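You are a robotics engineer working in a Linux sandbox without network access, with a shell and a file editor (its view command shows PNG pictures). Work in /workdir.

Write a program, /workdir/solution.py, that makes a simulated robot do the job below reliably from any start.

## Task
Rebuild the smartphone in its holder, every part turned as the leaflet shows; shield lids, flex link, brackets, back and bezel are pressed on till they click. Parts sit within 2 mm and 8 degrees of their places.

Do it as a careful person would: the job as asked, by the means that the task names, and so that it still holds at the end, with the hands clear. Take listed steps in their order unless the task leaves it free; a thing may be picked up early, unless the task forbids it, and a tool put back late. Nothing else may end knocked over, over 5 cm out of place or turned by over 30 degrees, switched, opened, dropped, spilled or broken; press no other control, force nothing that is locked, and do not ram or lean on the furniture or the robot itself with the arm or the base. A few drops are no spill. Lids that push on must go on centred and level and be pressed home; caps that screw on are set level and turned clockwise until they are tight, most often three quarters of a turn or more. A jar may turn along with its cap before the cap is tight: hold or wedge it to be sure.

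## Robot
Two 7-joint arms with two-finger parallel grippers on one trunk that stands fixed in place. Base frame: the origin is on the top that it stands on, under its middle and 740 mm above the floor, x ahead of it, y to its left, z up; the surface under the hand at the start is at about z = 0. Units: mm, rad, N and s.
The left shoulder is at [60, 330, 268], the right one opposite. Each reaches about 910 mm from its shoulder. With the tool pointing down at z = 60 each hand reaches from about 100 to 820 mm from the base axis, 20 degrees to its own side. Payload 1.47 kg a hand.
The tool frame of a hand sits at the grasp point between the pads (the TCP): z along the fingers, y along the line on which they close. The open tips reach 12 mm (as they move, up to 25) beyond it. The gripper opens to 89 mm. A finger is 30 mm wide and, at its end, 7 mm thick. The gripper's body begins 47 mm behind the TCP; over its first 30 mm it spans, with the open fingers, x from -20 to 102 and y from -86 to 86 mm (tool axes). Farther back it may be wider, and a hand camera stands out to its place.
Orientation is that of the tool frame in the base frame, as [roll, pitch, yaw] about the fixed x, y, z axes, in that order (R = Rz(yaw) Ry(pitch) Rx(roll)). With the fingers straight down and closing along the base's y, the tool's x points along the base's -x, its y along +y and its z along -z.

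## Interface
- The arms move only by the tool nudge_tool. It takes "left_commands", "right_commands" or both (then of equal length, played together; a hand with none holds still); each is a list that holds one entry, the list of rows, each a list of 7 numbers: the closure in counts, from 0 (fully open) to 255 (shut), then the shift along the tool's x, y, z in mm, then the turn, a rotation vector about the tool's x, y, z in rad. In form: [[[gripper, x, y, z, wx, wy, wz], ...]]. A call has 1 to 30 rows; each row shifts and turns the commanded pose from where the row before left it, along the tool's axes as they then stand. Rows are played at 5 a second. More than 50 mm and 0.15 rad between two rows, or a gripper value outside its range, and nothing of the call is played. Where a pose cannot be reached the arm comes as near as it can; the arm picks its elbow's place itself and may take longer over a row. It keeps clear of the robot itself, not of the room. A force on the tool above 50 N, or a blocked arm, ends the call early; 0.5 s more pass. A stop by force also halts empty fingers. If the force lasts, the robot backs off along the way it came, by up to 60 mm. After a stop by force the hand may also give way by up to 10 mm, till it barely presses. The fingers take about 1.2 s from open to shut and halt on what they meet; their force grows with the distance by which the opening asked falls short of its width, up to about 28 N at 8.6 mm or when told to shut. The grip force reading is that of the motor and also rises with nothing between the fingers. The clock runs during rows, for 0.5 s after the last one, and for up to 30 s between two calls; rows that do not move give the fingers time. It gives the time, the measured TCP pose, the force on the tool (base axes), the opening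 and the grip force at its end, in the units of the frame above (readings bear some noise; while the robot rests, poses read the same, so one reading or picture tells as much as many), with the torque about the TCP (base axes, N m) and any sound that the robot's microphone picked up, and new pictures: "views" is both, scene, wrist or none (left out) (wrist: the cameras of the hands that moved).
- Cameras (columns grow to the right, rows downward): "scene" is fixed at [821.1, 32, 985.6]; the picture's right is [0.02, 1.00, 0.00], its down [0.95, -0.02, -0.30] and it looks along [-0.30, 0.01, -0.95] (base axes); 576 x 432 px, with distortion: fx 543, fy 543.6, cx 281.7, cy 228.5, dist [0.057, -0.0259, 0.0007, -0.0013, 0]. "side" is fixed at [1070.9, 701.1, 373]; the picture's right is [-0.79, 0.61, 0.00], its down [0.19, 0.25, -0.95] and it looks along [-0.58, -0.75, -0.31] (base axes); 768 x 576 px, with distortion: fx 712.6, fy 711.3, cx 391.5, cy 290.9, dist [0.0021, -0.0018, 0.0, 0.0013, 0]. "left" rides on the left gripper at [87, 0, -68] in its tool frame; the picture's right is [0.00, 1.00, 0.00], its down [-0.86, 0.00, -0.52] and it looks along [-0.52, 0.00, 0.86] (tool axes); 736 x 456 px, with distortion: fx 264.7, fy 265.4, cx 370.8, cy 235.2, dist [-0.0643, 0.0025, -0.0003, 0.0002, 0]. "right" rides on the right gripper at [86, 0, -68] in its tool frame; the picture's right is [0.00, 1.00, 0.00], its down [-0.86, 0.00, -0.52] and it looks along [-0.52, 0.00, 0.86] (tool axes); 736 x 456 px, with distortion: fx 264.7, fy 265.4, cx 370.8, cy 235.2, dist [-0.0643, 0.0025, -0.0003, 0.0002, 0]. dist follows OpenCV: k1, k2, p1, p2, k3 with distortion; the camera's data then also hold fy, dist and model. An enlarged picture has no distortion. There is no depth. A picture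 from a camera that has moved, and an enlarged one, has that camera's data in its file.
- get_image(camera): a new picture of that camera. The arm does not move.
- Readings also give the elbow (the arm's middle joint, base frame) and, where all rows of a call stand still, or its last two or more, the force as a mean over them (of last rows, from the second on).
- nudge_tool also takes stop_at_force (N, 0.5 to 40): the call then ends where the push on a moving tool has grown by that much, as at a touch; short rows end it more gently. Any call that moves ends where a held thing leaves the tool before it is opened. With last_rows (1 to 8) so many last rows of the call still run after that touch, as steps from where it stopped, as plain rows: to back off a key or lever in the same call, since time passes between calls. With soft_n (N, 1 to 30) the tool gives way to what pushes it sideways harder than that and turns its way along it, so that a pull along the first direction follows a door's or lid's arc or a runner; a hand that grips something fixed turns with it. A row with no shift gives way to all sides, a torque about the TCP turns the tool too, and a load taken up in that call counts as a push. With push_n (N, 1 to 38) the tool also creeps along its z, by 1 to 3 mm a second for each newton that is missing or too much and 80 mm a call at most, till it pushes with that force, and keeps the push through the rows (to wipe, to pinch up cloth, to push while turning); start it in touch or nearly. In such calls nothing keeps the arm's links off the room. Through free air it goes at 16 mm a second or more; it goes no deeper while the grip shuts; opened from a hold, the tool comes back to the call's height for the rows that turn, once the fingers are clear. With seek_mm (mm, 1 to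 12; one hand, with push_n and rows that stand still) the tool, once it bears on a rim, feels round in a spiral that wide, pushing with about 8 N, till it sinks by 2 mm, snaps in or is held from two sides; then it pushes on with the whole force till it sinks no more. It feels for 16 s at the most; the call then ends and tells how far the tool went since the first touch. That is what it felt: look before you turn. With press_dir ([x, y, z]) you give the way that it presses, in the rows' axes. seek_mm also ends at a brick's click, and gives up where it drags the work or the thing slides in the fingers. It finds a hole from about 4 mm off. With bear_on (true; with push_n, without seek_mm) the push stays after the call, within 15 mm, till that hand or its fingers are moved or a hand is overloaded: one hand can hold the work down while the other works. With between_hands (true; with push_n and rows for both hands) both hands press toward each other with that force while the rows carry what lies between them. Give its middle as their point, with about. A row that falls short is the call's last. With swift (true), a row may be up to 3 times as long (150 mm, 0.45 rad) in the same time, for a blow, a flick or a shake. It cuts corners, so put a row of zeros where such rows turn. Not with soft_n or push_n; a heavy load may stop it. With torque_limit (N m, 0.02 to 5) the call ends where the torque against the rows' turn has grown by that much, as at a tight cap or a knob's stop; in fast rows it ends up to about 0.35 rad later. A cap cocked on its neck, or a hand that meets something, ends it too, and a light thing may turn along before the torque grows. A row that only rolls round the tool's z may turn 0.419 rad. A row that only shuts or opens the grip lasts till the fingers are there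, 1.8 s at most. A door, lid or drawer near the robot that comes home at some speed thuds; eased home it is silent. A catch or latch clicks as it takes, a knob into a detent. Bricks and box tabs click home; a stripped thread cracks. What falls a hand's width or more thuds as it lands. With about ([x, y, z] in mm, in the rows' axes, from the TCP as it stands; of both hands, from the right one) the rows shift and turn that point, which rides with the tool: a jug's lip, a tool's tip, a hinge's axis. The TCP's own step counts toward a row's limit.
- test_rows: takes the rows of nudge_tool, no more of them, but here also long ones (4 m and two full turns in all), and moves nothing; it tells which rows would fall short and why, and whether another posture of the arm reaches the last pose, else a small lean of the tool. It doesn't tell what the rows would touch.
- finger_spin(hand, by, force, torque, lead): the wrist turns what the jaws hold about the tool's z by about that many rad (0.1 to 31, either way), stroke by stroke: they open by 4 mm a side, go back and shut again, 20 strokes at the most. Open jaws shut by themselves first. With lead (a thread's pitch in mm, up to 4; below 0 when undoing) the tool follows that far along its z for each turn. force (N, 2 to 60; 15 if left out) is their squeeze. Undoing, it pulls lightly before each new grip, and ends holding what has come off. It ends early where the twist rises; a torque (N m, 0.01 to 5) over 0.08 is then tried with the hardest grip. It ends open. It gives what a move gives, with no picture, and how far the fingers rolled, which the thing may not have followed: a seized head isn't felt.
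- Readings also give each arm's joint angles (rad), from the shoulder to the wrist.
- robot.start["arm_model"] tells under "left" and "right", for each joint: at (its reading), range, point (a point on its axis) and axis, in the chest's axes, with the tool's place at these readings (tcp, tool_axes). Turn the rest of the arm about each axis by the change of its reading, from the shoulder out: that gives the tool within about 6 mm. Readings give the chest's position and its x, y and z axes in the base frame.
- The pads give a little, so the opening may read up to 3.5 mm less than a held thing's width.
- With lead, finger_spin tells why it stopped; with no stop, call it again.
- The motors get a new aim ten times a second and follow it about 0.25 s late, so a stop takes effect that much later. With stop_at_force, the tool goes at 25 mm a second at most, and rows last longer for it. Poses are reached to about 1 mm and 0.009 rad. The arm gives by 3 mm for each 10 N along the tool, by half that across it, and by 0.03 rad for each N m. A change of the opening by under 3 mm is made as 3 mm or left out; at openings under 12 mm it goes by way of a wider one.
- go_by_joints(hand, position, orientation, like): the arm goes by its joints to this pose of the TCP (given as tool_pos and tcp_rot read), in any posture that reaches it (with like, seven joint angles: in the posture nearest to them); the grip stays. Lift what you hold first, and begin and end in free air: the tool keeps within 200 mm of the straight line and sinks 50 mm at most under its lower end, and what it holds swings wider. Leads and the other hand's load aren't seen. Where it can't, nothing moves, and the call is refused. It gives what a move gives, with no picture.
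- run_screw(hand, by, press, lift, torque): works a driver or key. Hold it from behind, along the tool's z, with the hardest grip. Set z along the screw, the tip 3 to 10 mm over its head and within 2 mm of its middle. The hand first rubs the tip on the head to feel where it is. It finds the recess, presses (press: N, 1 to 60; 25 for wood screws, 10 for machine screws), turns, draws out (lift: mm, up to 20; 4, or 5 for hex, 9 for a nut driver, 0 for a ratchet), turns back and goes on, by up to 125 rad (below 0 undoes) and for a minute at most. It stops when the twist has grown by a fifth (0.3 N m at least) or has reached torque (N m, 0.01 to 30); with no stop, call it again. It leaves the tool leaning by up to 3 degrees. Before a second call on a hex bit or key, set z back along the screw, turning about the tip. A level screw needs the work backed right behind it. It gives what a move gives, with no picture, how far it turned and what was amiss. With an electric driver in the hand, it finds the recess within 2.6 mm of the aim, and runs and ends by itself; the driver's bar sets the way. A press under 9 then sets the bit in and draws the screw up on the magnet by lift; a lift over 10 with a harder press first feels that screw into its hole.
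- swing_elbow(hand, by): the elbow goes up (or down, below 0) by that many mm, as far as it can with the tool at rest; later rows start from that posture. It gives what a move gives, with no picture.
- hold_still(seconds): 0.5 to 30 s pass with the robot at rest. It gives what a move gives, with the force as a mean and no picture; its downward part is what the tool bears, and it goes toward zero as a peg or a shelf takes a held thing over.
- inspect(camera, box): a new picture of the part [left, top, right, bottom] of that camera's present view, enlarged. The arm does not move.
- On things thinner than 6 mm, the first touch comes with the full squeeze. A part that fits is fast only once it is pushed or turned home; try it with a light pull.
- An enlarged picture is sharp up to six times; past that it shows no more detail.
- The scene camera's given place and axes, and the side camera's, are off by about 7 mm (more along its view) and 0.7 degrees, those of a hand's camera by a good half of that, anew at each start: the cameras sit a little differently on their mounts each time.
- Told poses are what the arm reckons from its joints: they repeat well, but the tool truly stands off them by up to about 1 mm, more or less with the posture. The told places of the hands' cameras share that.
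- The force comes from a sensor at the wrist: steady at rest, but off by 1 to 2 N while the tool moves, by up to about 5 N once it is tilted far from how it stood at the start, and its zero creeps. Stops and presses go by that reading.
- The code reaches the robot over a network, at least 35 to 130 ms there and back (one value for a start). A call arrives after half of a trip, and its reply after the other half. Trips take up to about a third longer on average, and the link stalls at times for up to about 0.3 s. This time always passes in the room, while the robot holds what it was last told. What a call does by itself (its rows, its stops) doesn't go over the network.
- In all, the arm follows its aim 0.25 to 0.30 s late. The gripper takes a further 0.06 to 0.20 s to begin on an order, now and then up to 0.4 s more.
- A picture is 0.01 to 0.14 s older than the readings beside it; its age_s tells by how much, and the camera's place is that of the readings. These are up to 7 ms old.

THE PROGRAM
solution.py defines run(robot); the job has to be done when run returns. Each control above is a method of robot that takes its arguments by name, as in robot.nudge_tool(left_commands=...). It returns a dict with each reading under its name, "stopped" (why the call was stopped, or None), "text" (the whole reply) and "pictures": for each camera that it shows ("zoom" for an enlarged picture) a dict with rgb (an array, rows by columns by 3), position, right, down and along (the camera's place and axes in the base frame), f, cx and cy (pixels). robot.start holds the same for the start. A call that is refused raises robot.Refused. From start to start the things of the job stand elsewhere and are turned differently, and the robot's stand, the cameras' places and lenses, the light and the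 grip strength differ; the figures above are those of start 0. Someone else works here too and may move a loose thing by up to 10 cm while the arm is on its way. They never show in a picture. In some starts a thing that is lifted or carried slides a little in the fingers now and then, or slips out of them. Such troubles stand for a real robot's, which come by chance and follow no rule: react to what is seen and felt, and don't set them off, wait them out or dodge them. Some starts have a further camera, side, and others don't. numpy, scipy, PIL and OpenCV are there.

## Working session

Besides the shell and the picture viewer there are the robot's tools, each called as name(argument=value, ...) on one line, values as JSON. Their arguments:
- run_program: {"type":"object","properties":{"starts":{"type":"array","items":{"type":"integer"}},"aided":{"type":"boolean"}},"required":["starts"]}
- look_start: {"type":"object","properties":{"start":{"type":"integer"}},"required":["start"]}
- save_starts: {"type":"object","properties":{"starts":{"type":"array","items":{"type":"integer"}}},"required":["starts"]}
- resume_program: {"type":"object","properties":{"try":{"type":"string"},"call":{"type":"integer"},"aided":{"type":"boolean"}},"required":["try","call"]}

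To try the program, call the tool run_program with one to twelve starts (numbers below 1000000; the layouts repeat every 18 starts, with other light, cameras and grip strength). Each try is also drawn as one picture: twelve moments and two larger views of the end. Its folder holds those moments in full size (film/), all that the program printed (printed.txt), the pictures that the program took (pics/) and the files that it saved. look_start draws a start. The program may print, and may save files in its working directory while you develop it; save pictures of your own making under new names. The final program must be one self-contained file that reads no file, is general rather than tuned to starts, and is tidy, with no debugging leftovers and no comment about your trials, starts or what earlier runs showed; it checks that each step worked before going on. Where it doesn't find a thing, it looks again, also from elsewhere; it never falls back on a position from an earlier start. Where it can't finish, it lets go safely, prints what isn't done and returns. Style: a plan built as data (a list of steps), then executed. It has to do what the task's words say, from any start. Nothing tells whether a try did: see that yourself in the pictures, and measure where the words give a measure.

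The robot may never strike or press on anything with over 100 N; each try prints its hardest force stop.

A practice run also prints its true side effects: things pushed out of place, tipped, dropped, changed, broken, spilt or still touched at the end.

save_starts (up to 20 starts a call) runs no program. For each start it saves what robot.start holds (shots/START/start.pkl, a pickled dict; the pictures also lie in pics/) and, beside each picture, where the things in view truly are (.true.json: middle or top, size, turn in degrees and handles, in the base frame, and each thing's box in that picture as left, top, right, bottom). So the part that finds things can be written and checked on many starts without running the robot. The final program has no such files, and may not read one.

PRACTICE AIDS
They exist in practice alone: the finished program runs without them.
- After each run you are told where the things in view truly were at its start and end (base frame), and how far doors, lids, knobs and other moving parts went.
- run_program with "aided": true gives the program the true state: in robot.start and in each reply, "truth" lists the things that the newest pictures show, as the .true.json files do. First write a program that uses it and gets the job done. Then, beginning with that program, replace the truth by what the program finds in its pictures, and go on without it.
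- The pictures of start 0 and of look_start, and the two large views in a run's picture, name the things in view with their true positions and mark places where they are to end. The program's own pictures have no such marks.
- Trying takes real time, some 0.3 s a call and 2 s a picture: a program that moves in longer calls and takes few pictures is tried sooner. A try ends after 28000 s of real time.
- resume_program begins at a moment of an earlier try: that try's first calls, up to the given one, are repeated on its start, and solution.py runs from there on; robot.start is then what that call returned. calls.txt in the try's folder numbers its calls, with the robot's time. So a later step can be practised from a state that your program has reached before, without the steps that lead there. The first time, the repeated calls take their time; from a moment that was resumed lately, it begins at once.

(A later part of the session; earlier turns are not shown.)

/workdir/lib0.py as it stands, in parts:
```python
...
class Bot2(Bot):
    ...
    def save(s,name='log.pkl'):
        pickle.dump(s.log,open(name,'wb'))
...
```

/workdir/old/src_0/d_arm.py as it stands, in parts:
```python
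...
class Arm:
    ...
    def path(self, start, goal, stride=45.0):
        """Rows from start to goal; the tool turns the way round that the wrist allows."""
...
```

View /workdir/tile056_end.png

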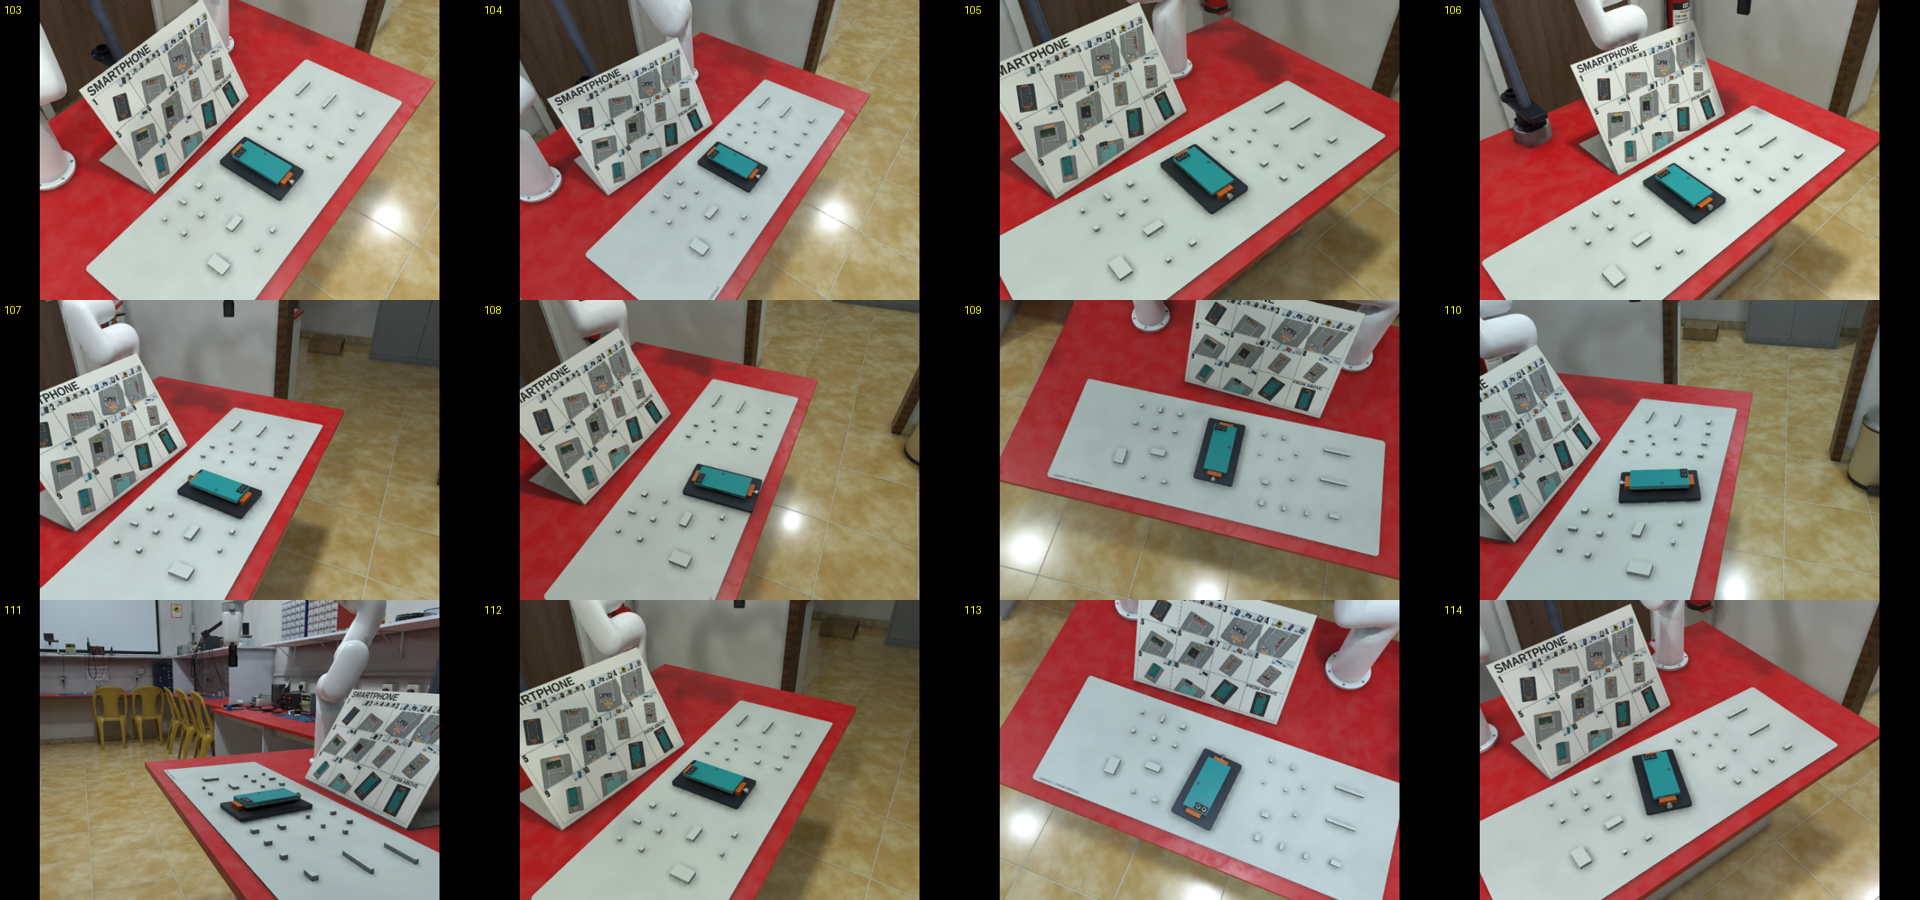

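View /workdir/runs/056_start103/film.png

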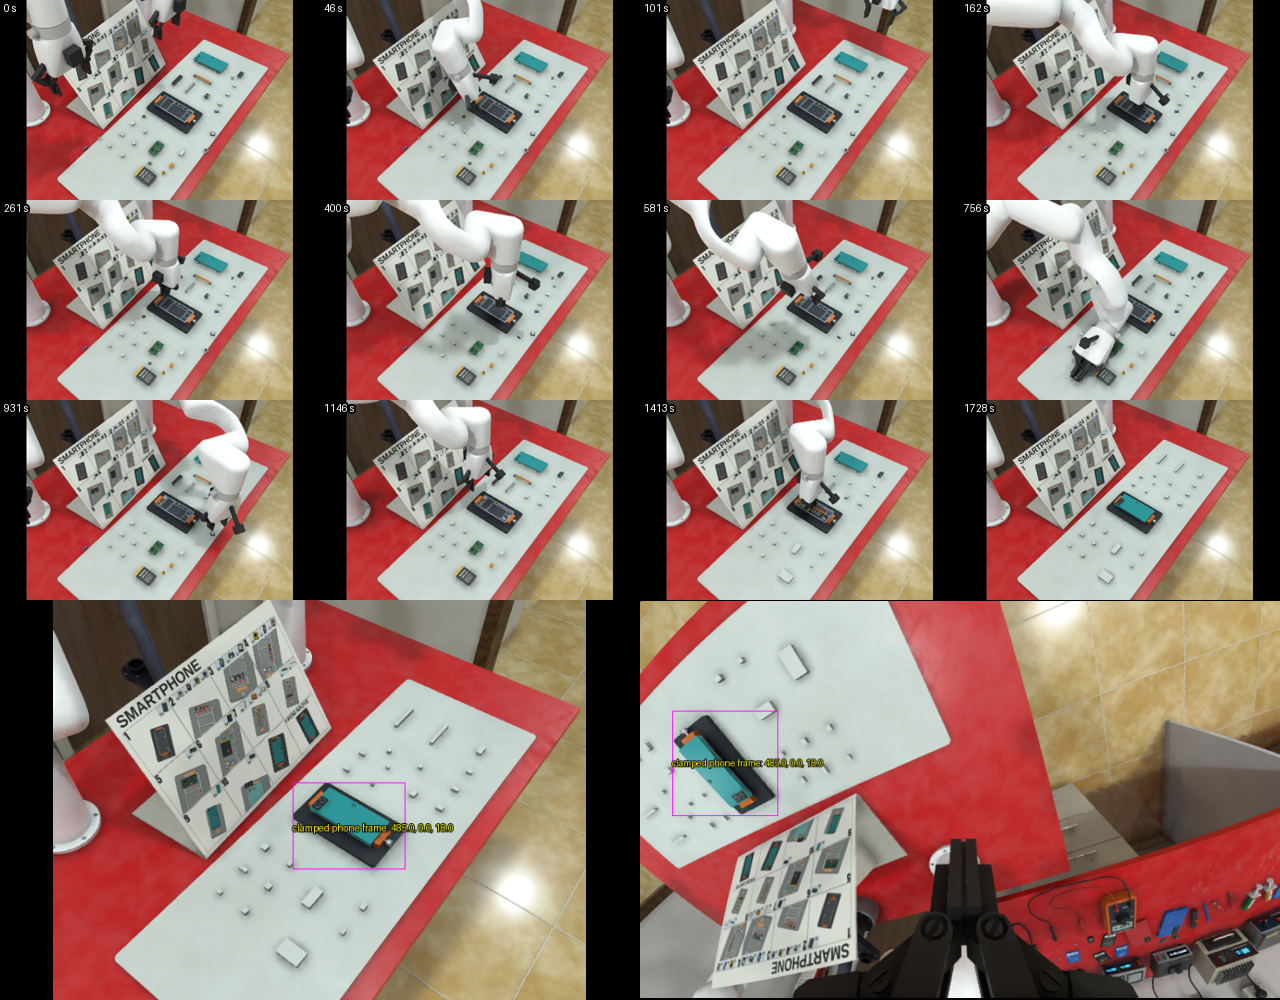

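```bash
cd /workdir; cat > tile056b.py <<'EOF'
import glob, os
from PIL import Image, ImageDraw
cells=[]
for s in range(103,115):
    fs=sorted(glob.glob(f'runs/056_start{s}/pics/*_zoom.png'), key=lambda f:int(os.path.basename(f).split('_')[0]))
    for f in fs[-2:]:
        im=Image.open(f).convert('RGB'); im.thumbnail((320,300))
        c=Image.new('RGB',(320,300)); c.paste(im,(0,0))
        ImageDraw.Draw(c).text((4,4),f'{s} {os.path.basename(f)}',fill=(255,255,0)); cells.append(c)
out=Image.new('RGB',(320*6,300*4))
for i,c in enumerate(cells): out.paste(c,((i%6)*320,(i//6)*300))
out.save('tile056_zoom.png')
EOF
python3 tile056b.py; grep -n -i -E "click|snap" solution.py | head -50; grep -n -E "open\(|import |np\.load|pickle|truth|imwrite|\.save\(" solution.py; for s in $(seq 103 114); do cmp runs/056_start$s/solution.py solution.py && echo same $s; done
```

```text
477:    clicks: bool = False
565:    return Part(name, shape, (x, 39, BOARD_TOP - POCKET_DEPTH), clicks=True, depth=3.1, base=MAIN_BOARD)
571:    return Part(name, shape, (0, y, 0), clicks=True, tall=True, depth=3.9, sides=(1, 3),
596:            (0, -14.75, BOARD_TOP - POCKET_DEPTH), clicks=True, depth=3.3, sides=(1, 3),
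606:            (0, 0, 0), turns=1, clicks=True, tall=True, depth=5, top=6.7, posts=[(0, i * 42, 56, 8) for i in SIGNS])
609:             (-12.25, 59, 6.7), clicks=True, depth=3.1, rim=1.4)
633:    *(Mark(*p.seat[:2], p.foot[0] + 2 * PLAY, p.foot[1] + 2 * PLAY, 0) for p in PARTS if not p.clicks),
893:        self.heard |= "snap" in reply["text"]
1665:        loose = [part for part in self.seated if not part.clicks and views[-1].sees(
1819:        height = self.bench.mat + STAND_HEIGHT * (part.clicks or part.turns == 1) + part.shape.middle[2]
1999:        if offset < 1.0 + 0.3 * part.clicks and self.doubts < 2:
2006:        if offset >= 8 and part.clicks and self.bench.on_holder(sighting.middle, -10):
2366:        """Press with the shut fingers, ever harder if the part is to click; gives its height over its seat.
2378:        start, highest = arm.aim, 1.95 + 0.2 * self.presses if part.clicks else 2.8
2380:        for steps_left in range(14 if part.clicks else 1, -1, -1):
2383:            step = min(2.0, GIVE * ((HARDEST_PRESS if part.clicks else 7) - force[2]))
2391:        """Make sure that the part is home: by its click if it has one, else by sight."""
2393:        if self.part.clicks:
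2:import copy
3:import itertools
4:from contextlib import suppress
5:from dataclasses import dataclass, replace
6:from functools import cached_property, partial
8:import cv2
9:import numpy as np
10:from scipy.spatial.transform import Rotation
same 103
same 104
same 105
same 106
same 107
same 108
same 109
same 110
same 111
same 112
same 113
same 114
```

View /workdir/tile056_zoom.png

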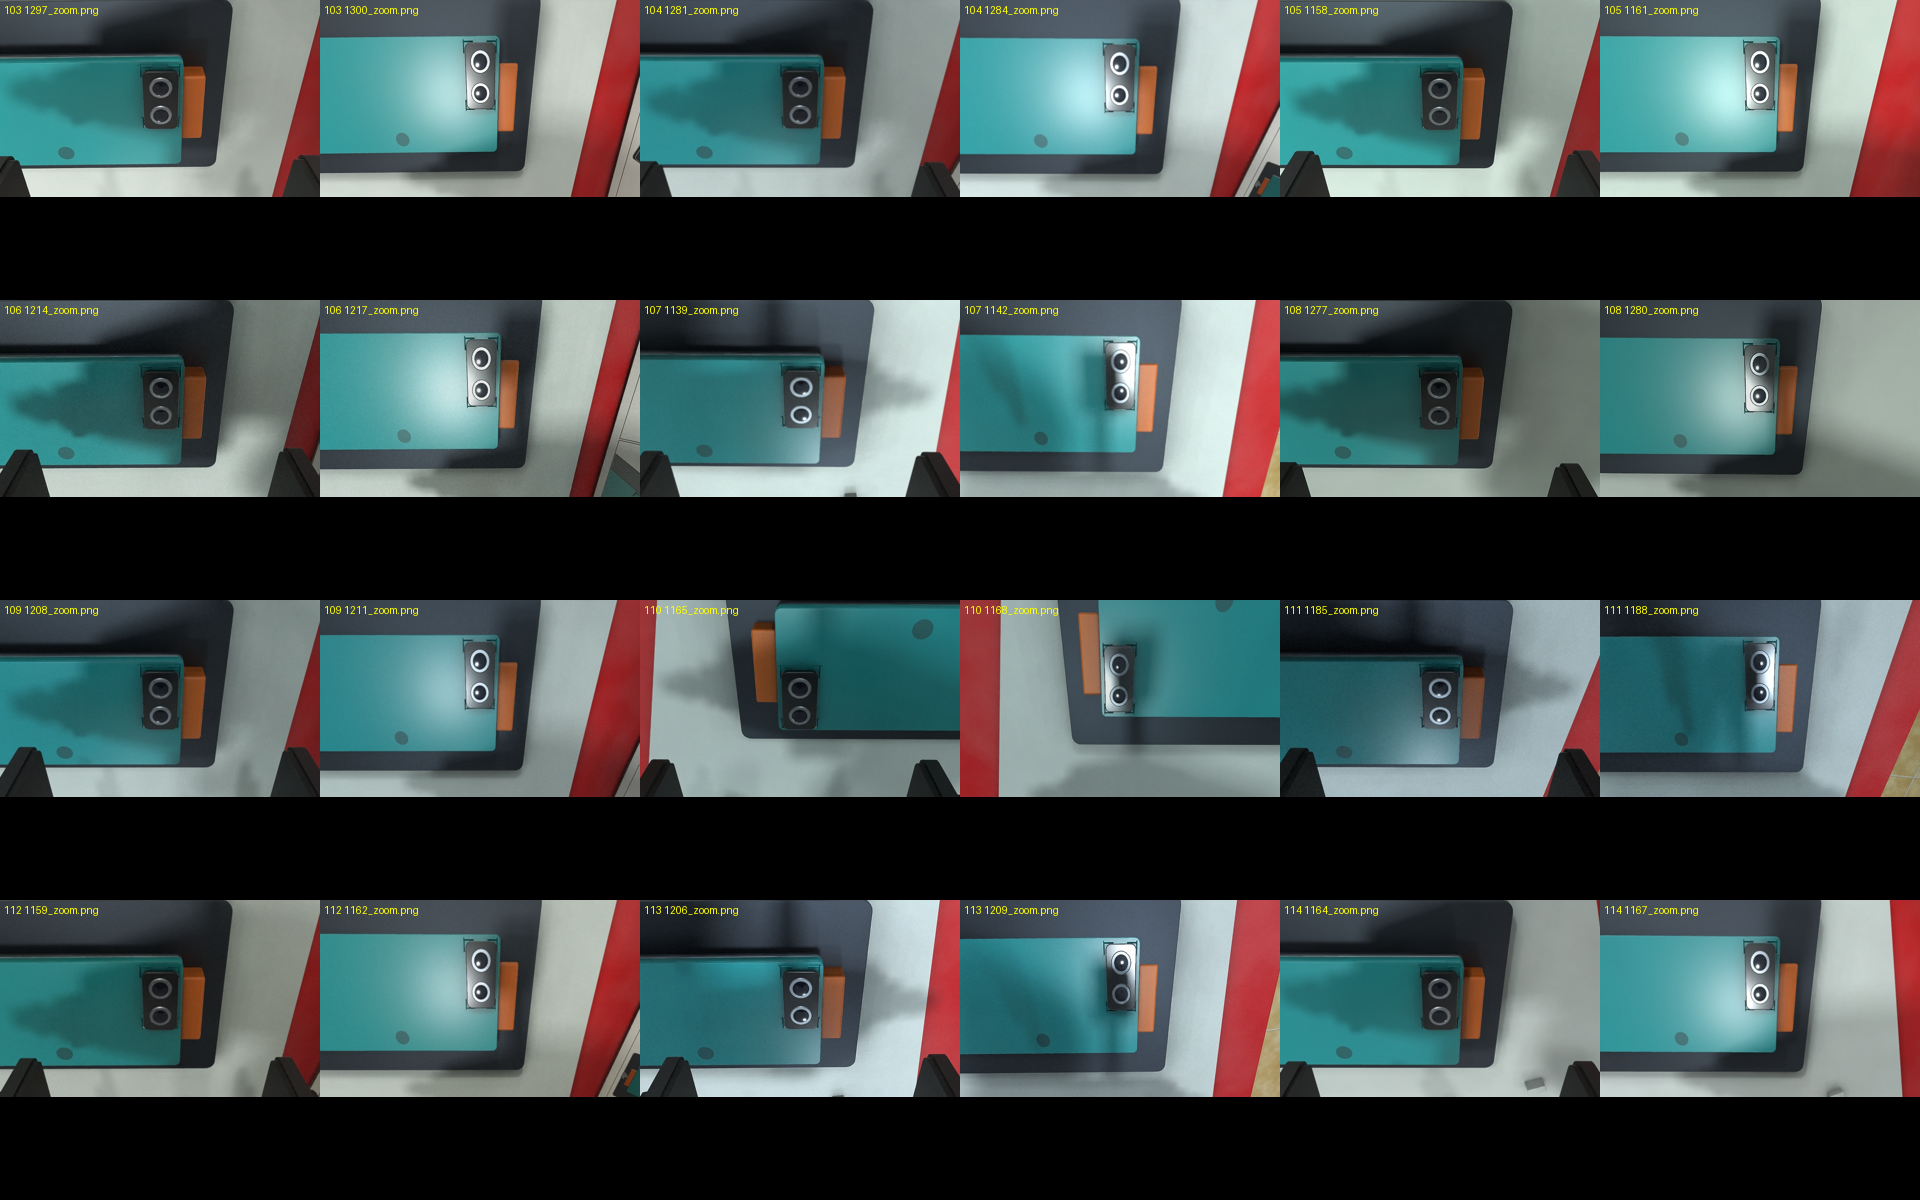

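```bash
cd /workdir; sed -n 2335,2471p solution.py; sed -n 880,900p solution.py; grep -n "heard" solution.py
```

```text
    def check(self):
        """See that the part is at its seat; gives how far off it is."""
        offset = self.bench.sight_seat(self.bench.examine(self.part), self.part)
        if offset > 2.6:
            raise Setback("it is not at its seat")
        return offset

    def push_home(self, pose):
        """Push a part that lies on the rim of its seat from the side, till it drops in."""
        arm, bench, part = self.arm, self.bench, self.part
        self.pushes += 1
        self.stock.expect(part, bench.frame @ Pose(part.seat))
        strokes = sorted(strokes_on(part, pose, bench.built()), key=lambda stroke: -stroke[0])[:12]
        merit, start, end = max(strokes, key=lambda stroke: stroke[0] - 0.3 * arm.strain(bench.frame @ stroke[1]))
        arm.set_opening(0)
        arm.travel((bench.frame @ start).moved(12 * Z), bench.frame @ start)
        frame = bench.sight_frame(arm.look_at(FRAME, bench.frame), part.shape.blocks(bench.frame @ pose))
        if not frame:
            raise Setback("the holder has moved")
        start, end = frame @ start, frame @ end
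        drop = np.floor(arm.tip_height - start.p[2] + tip_length(0))
        if arm.feel(drop, stride=1):
            raise Setback("the fingers met something")
        low, ahead, free = arm.aim, unit(end.p - start.p), arm.read("force")
        for _ in range(20):
            if (arm.pose.p - end.p) @ ahead > 0.2 * self.pushes or np.linalg.norm(arm.read("force") - free) > 6:
                break
            arm.go(arm.aim.moved(ahead), still=2)
        arm.go(low, low.moved(28 * Z), still=0)

    def press(self, spot):
        """Press with the shut fingers, ever harder if the part is to click; gives its height over its seat.

        The arm bends sideways under the load, so each step also gives way to the sideways force.
        """
        arm, part, frame = self.arm, self.part, self.bench.frame
        top = np.add(part.seat, (*spot, part.top))
        options = sorted(presses_on(top, self.bench.built()), key=lambda option: -option[1])[:8]
        tool = frame @ max(options, key=lambda option: option[1] - 0.3 * arm.strain(frame @ option[0]))[0]
        arm.set_opening(0)
        arm.travel(tool.moved(7 * Z), tool)
        free = arm.read("force")
        arm.feel(10, stride=1)
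        start, highest = arm.aim, 1.95 + 0.2 * self.presses if part.clicks else 2.8
        self.presses += 1
        for steps_left in range(14 if part.clicks else 1, -1, -1):
            force = arm.read("force") - free
            height = frame.inv((*arm.pose.p[:2], arm.tip_height))[2] - top[2] + SAG * force[2]
            step = min(2.0, GIVE * ((HARDEST_PRESS if part.clicks else 7) - force[2]))
            if arm.heard or height > highest + 0.6 * (arm.aim is not start) or step < 0.5 or not steps_left:
                break
            arm.play([arm.aim.moved((*(1.5 * SIDE_GIVE * force[:2]), -step))], still=2)
        arm.go(start, start.moved(25 * Z), still=0)
        return height

    def settle(self):
        """Make sure that the part is home: by its click if it has one, else by sight."""
        offset = self.check()
        if self.part.clicks:
            heights = [self.press(spot) for spot in self.part.spots if not self.arm.heard]
            home = self.arm.heard or (self.doubts and max(heights) < 0.35)
        else:
            if 1.0 < offset < 1.9:
                self.press((0, 0))
                offset = self.check()
            home = offset < 1.0 + 0.3 * self.doubts
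        if not home:
            raise Setback("it did not go home")


# ---------------------------------------------------------------- the plan

def make_plan(bench, stock):
    """The job as a list of steps: what each achieves, how often it is tried, and its action with the arguments."""
    def fit_part(part):
        for _ in range(3):
            if Fitter(bench, stock, part).run():
                return
            review()
        raise Setback("it does not go into its seat")

    def review():
        displaced = bench.displaced()
        for part in displaced:
            bench.seated.remove(part)
            stock.expect(part, bench.frame @ Pose(part.seat))
        for part in displaced:
            fit_part(part)

    plan = [("find the leaflet", 1, bench.find_leaflet), ("find the holder", 2, bench.find_holder)]
    for arm in bench.arms:
        plan += [(f"gauge the {arm.side} camera", 3, bench.calibrate, arm.side),
                 (f"gauge the {arm.side} finger tips", 3, bench.gauge_tips)]
        plan += [("survey the table", 2, stock.survey, y) for y in STATIONS if y * arm.sign > 0]
    for panel in LEAFLET:
        plan += [(f"fit the {part.name}", 1, fit_part, part) for part in panel]
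        if BACK not in panel and BEZEL not in panel:
            plan.append(("check the parts in the frame", 1, review))
    return plan


def carry_out(step):
    """Gives what went wrong at the last try, or None when the step is done."""
    _, tries, action, *arguments = step
    trouble = None
    for _ in range(tries):
        try:
            return action(*arguments)
        except Setback as setback:
            trouble = setback
    return trouble


def withdraw(bench):
    """Set down whatever a hand holds, and park both."""
    for arm in sorted(bench.arms, key=lambda each: each is not bench.arm):
        if arm.holding:
            arm.feel(arm.tip_height + 2)
            arm.grip(arm.width + 6)
        try:
            bench.park(arm)
        except Setback:
            arm.rise(100)


def run(robot):
    bench = Bench(robot)
    plan = make_plan(bench, Stock(bench))
    for number, step in enumerate(plan):
        trouble = carry_out(step)
        if trouble:
            print(f"Could not {step[0]}: {trouble}.")
            print("Not done:", "; ".join(dict.fromkeys(later[0] for later in plan[number:])))
            break
    else:
        print("The phone is rebuilt.")
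    withdraw(bench)
    def travel(self, goal, low=None):
        """Go up to a height that clears everything, across, and down to the goal."""
        start, end = raised(self.aim), raised(goal)
        if np.linalg.norm(end.p - start.p) < 45 and np.linalg.norm(end.R - start.R) < 0.3:
            arrived = self.go(start, end, goal, still=2)
        else:
            arrived = ((start.p[2] - self.aim.p[2] < 1 or self.go(start, still=0))
                       and self.jump(end, low or goal) and self.go(goal, still=2))
        if not arrived:
            raise Setback(f"the {self.side} arm was stopped: {self.reply['stopped']}")

    def note(self, reply):
        self.reply = reply
        self.heard |= "snap" in reply["text"]

    def play(self, poses=(), still=1, openings=(), **options):
        """Go through the poses, one row each, and rest; tells whether all rows were played.

        openings gives the fingers' opening for the first rows.
        """
        poses = [*poses] or [self.aim]
774:        self.aim, self.closure, self.heard = self.pose, 0, False
893:        self.heard |= "snap" in reply["text"]
1973:            arm.heard = False
2384:            if arm.heard or height > highest + 0.6 * (arm.aim is not start) or step < 0.5 or not steps_left:
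2394:            heights = [self.press(spot) for spot in self.part.spots if not self.arm.heard]
2395:            home = self.arm.heard or (self.doubts and max(heights) < 0.35)
```

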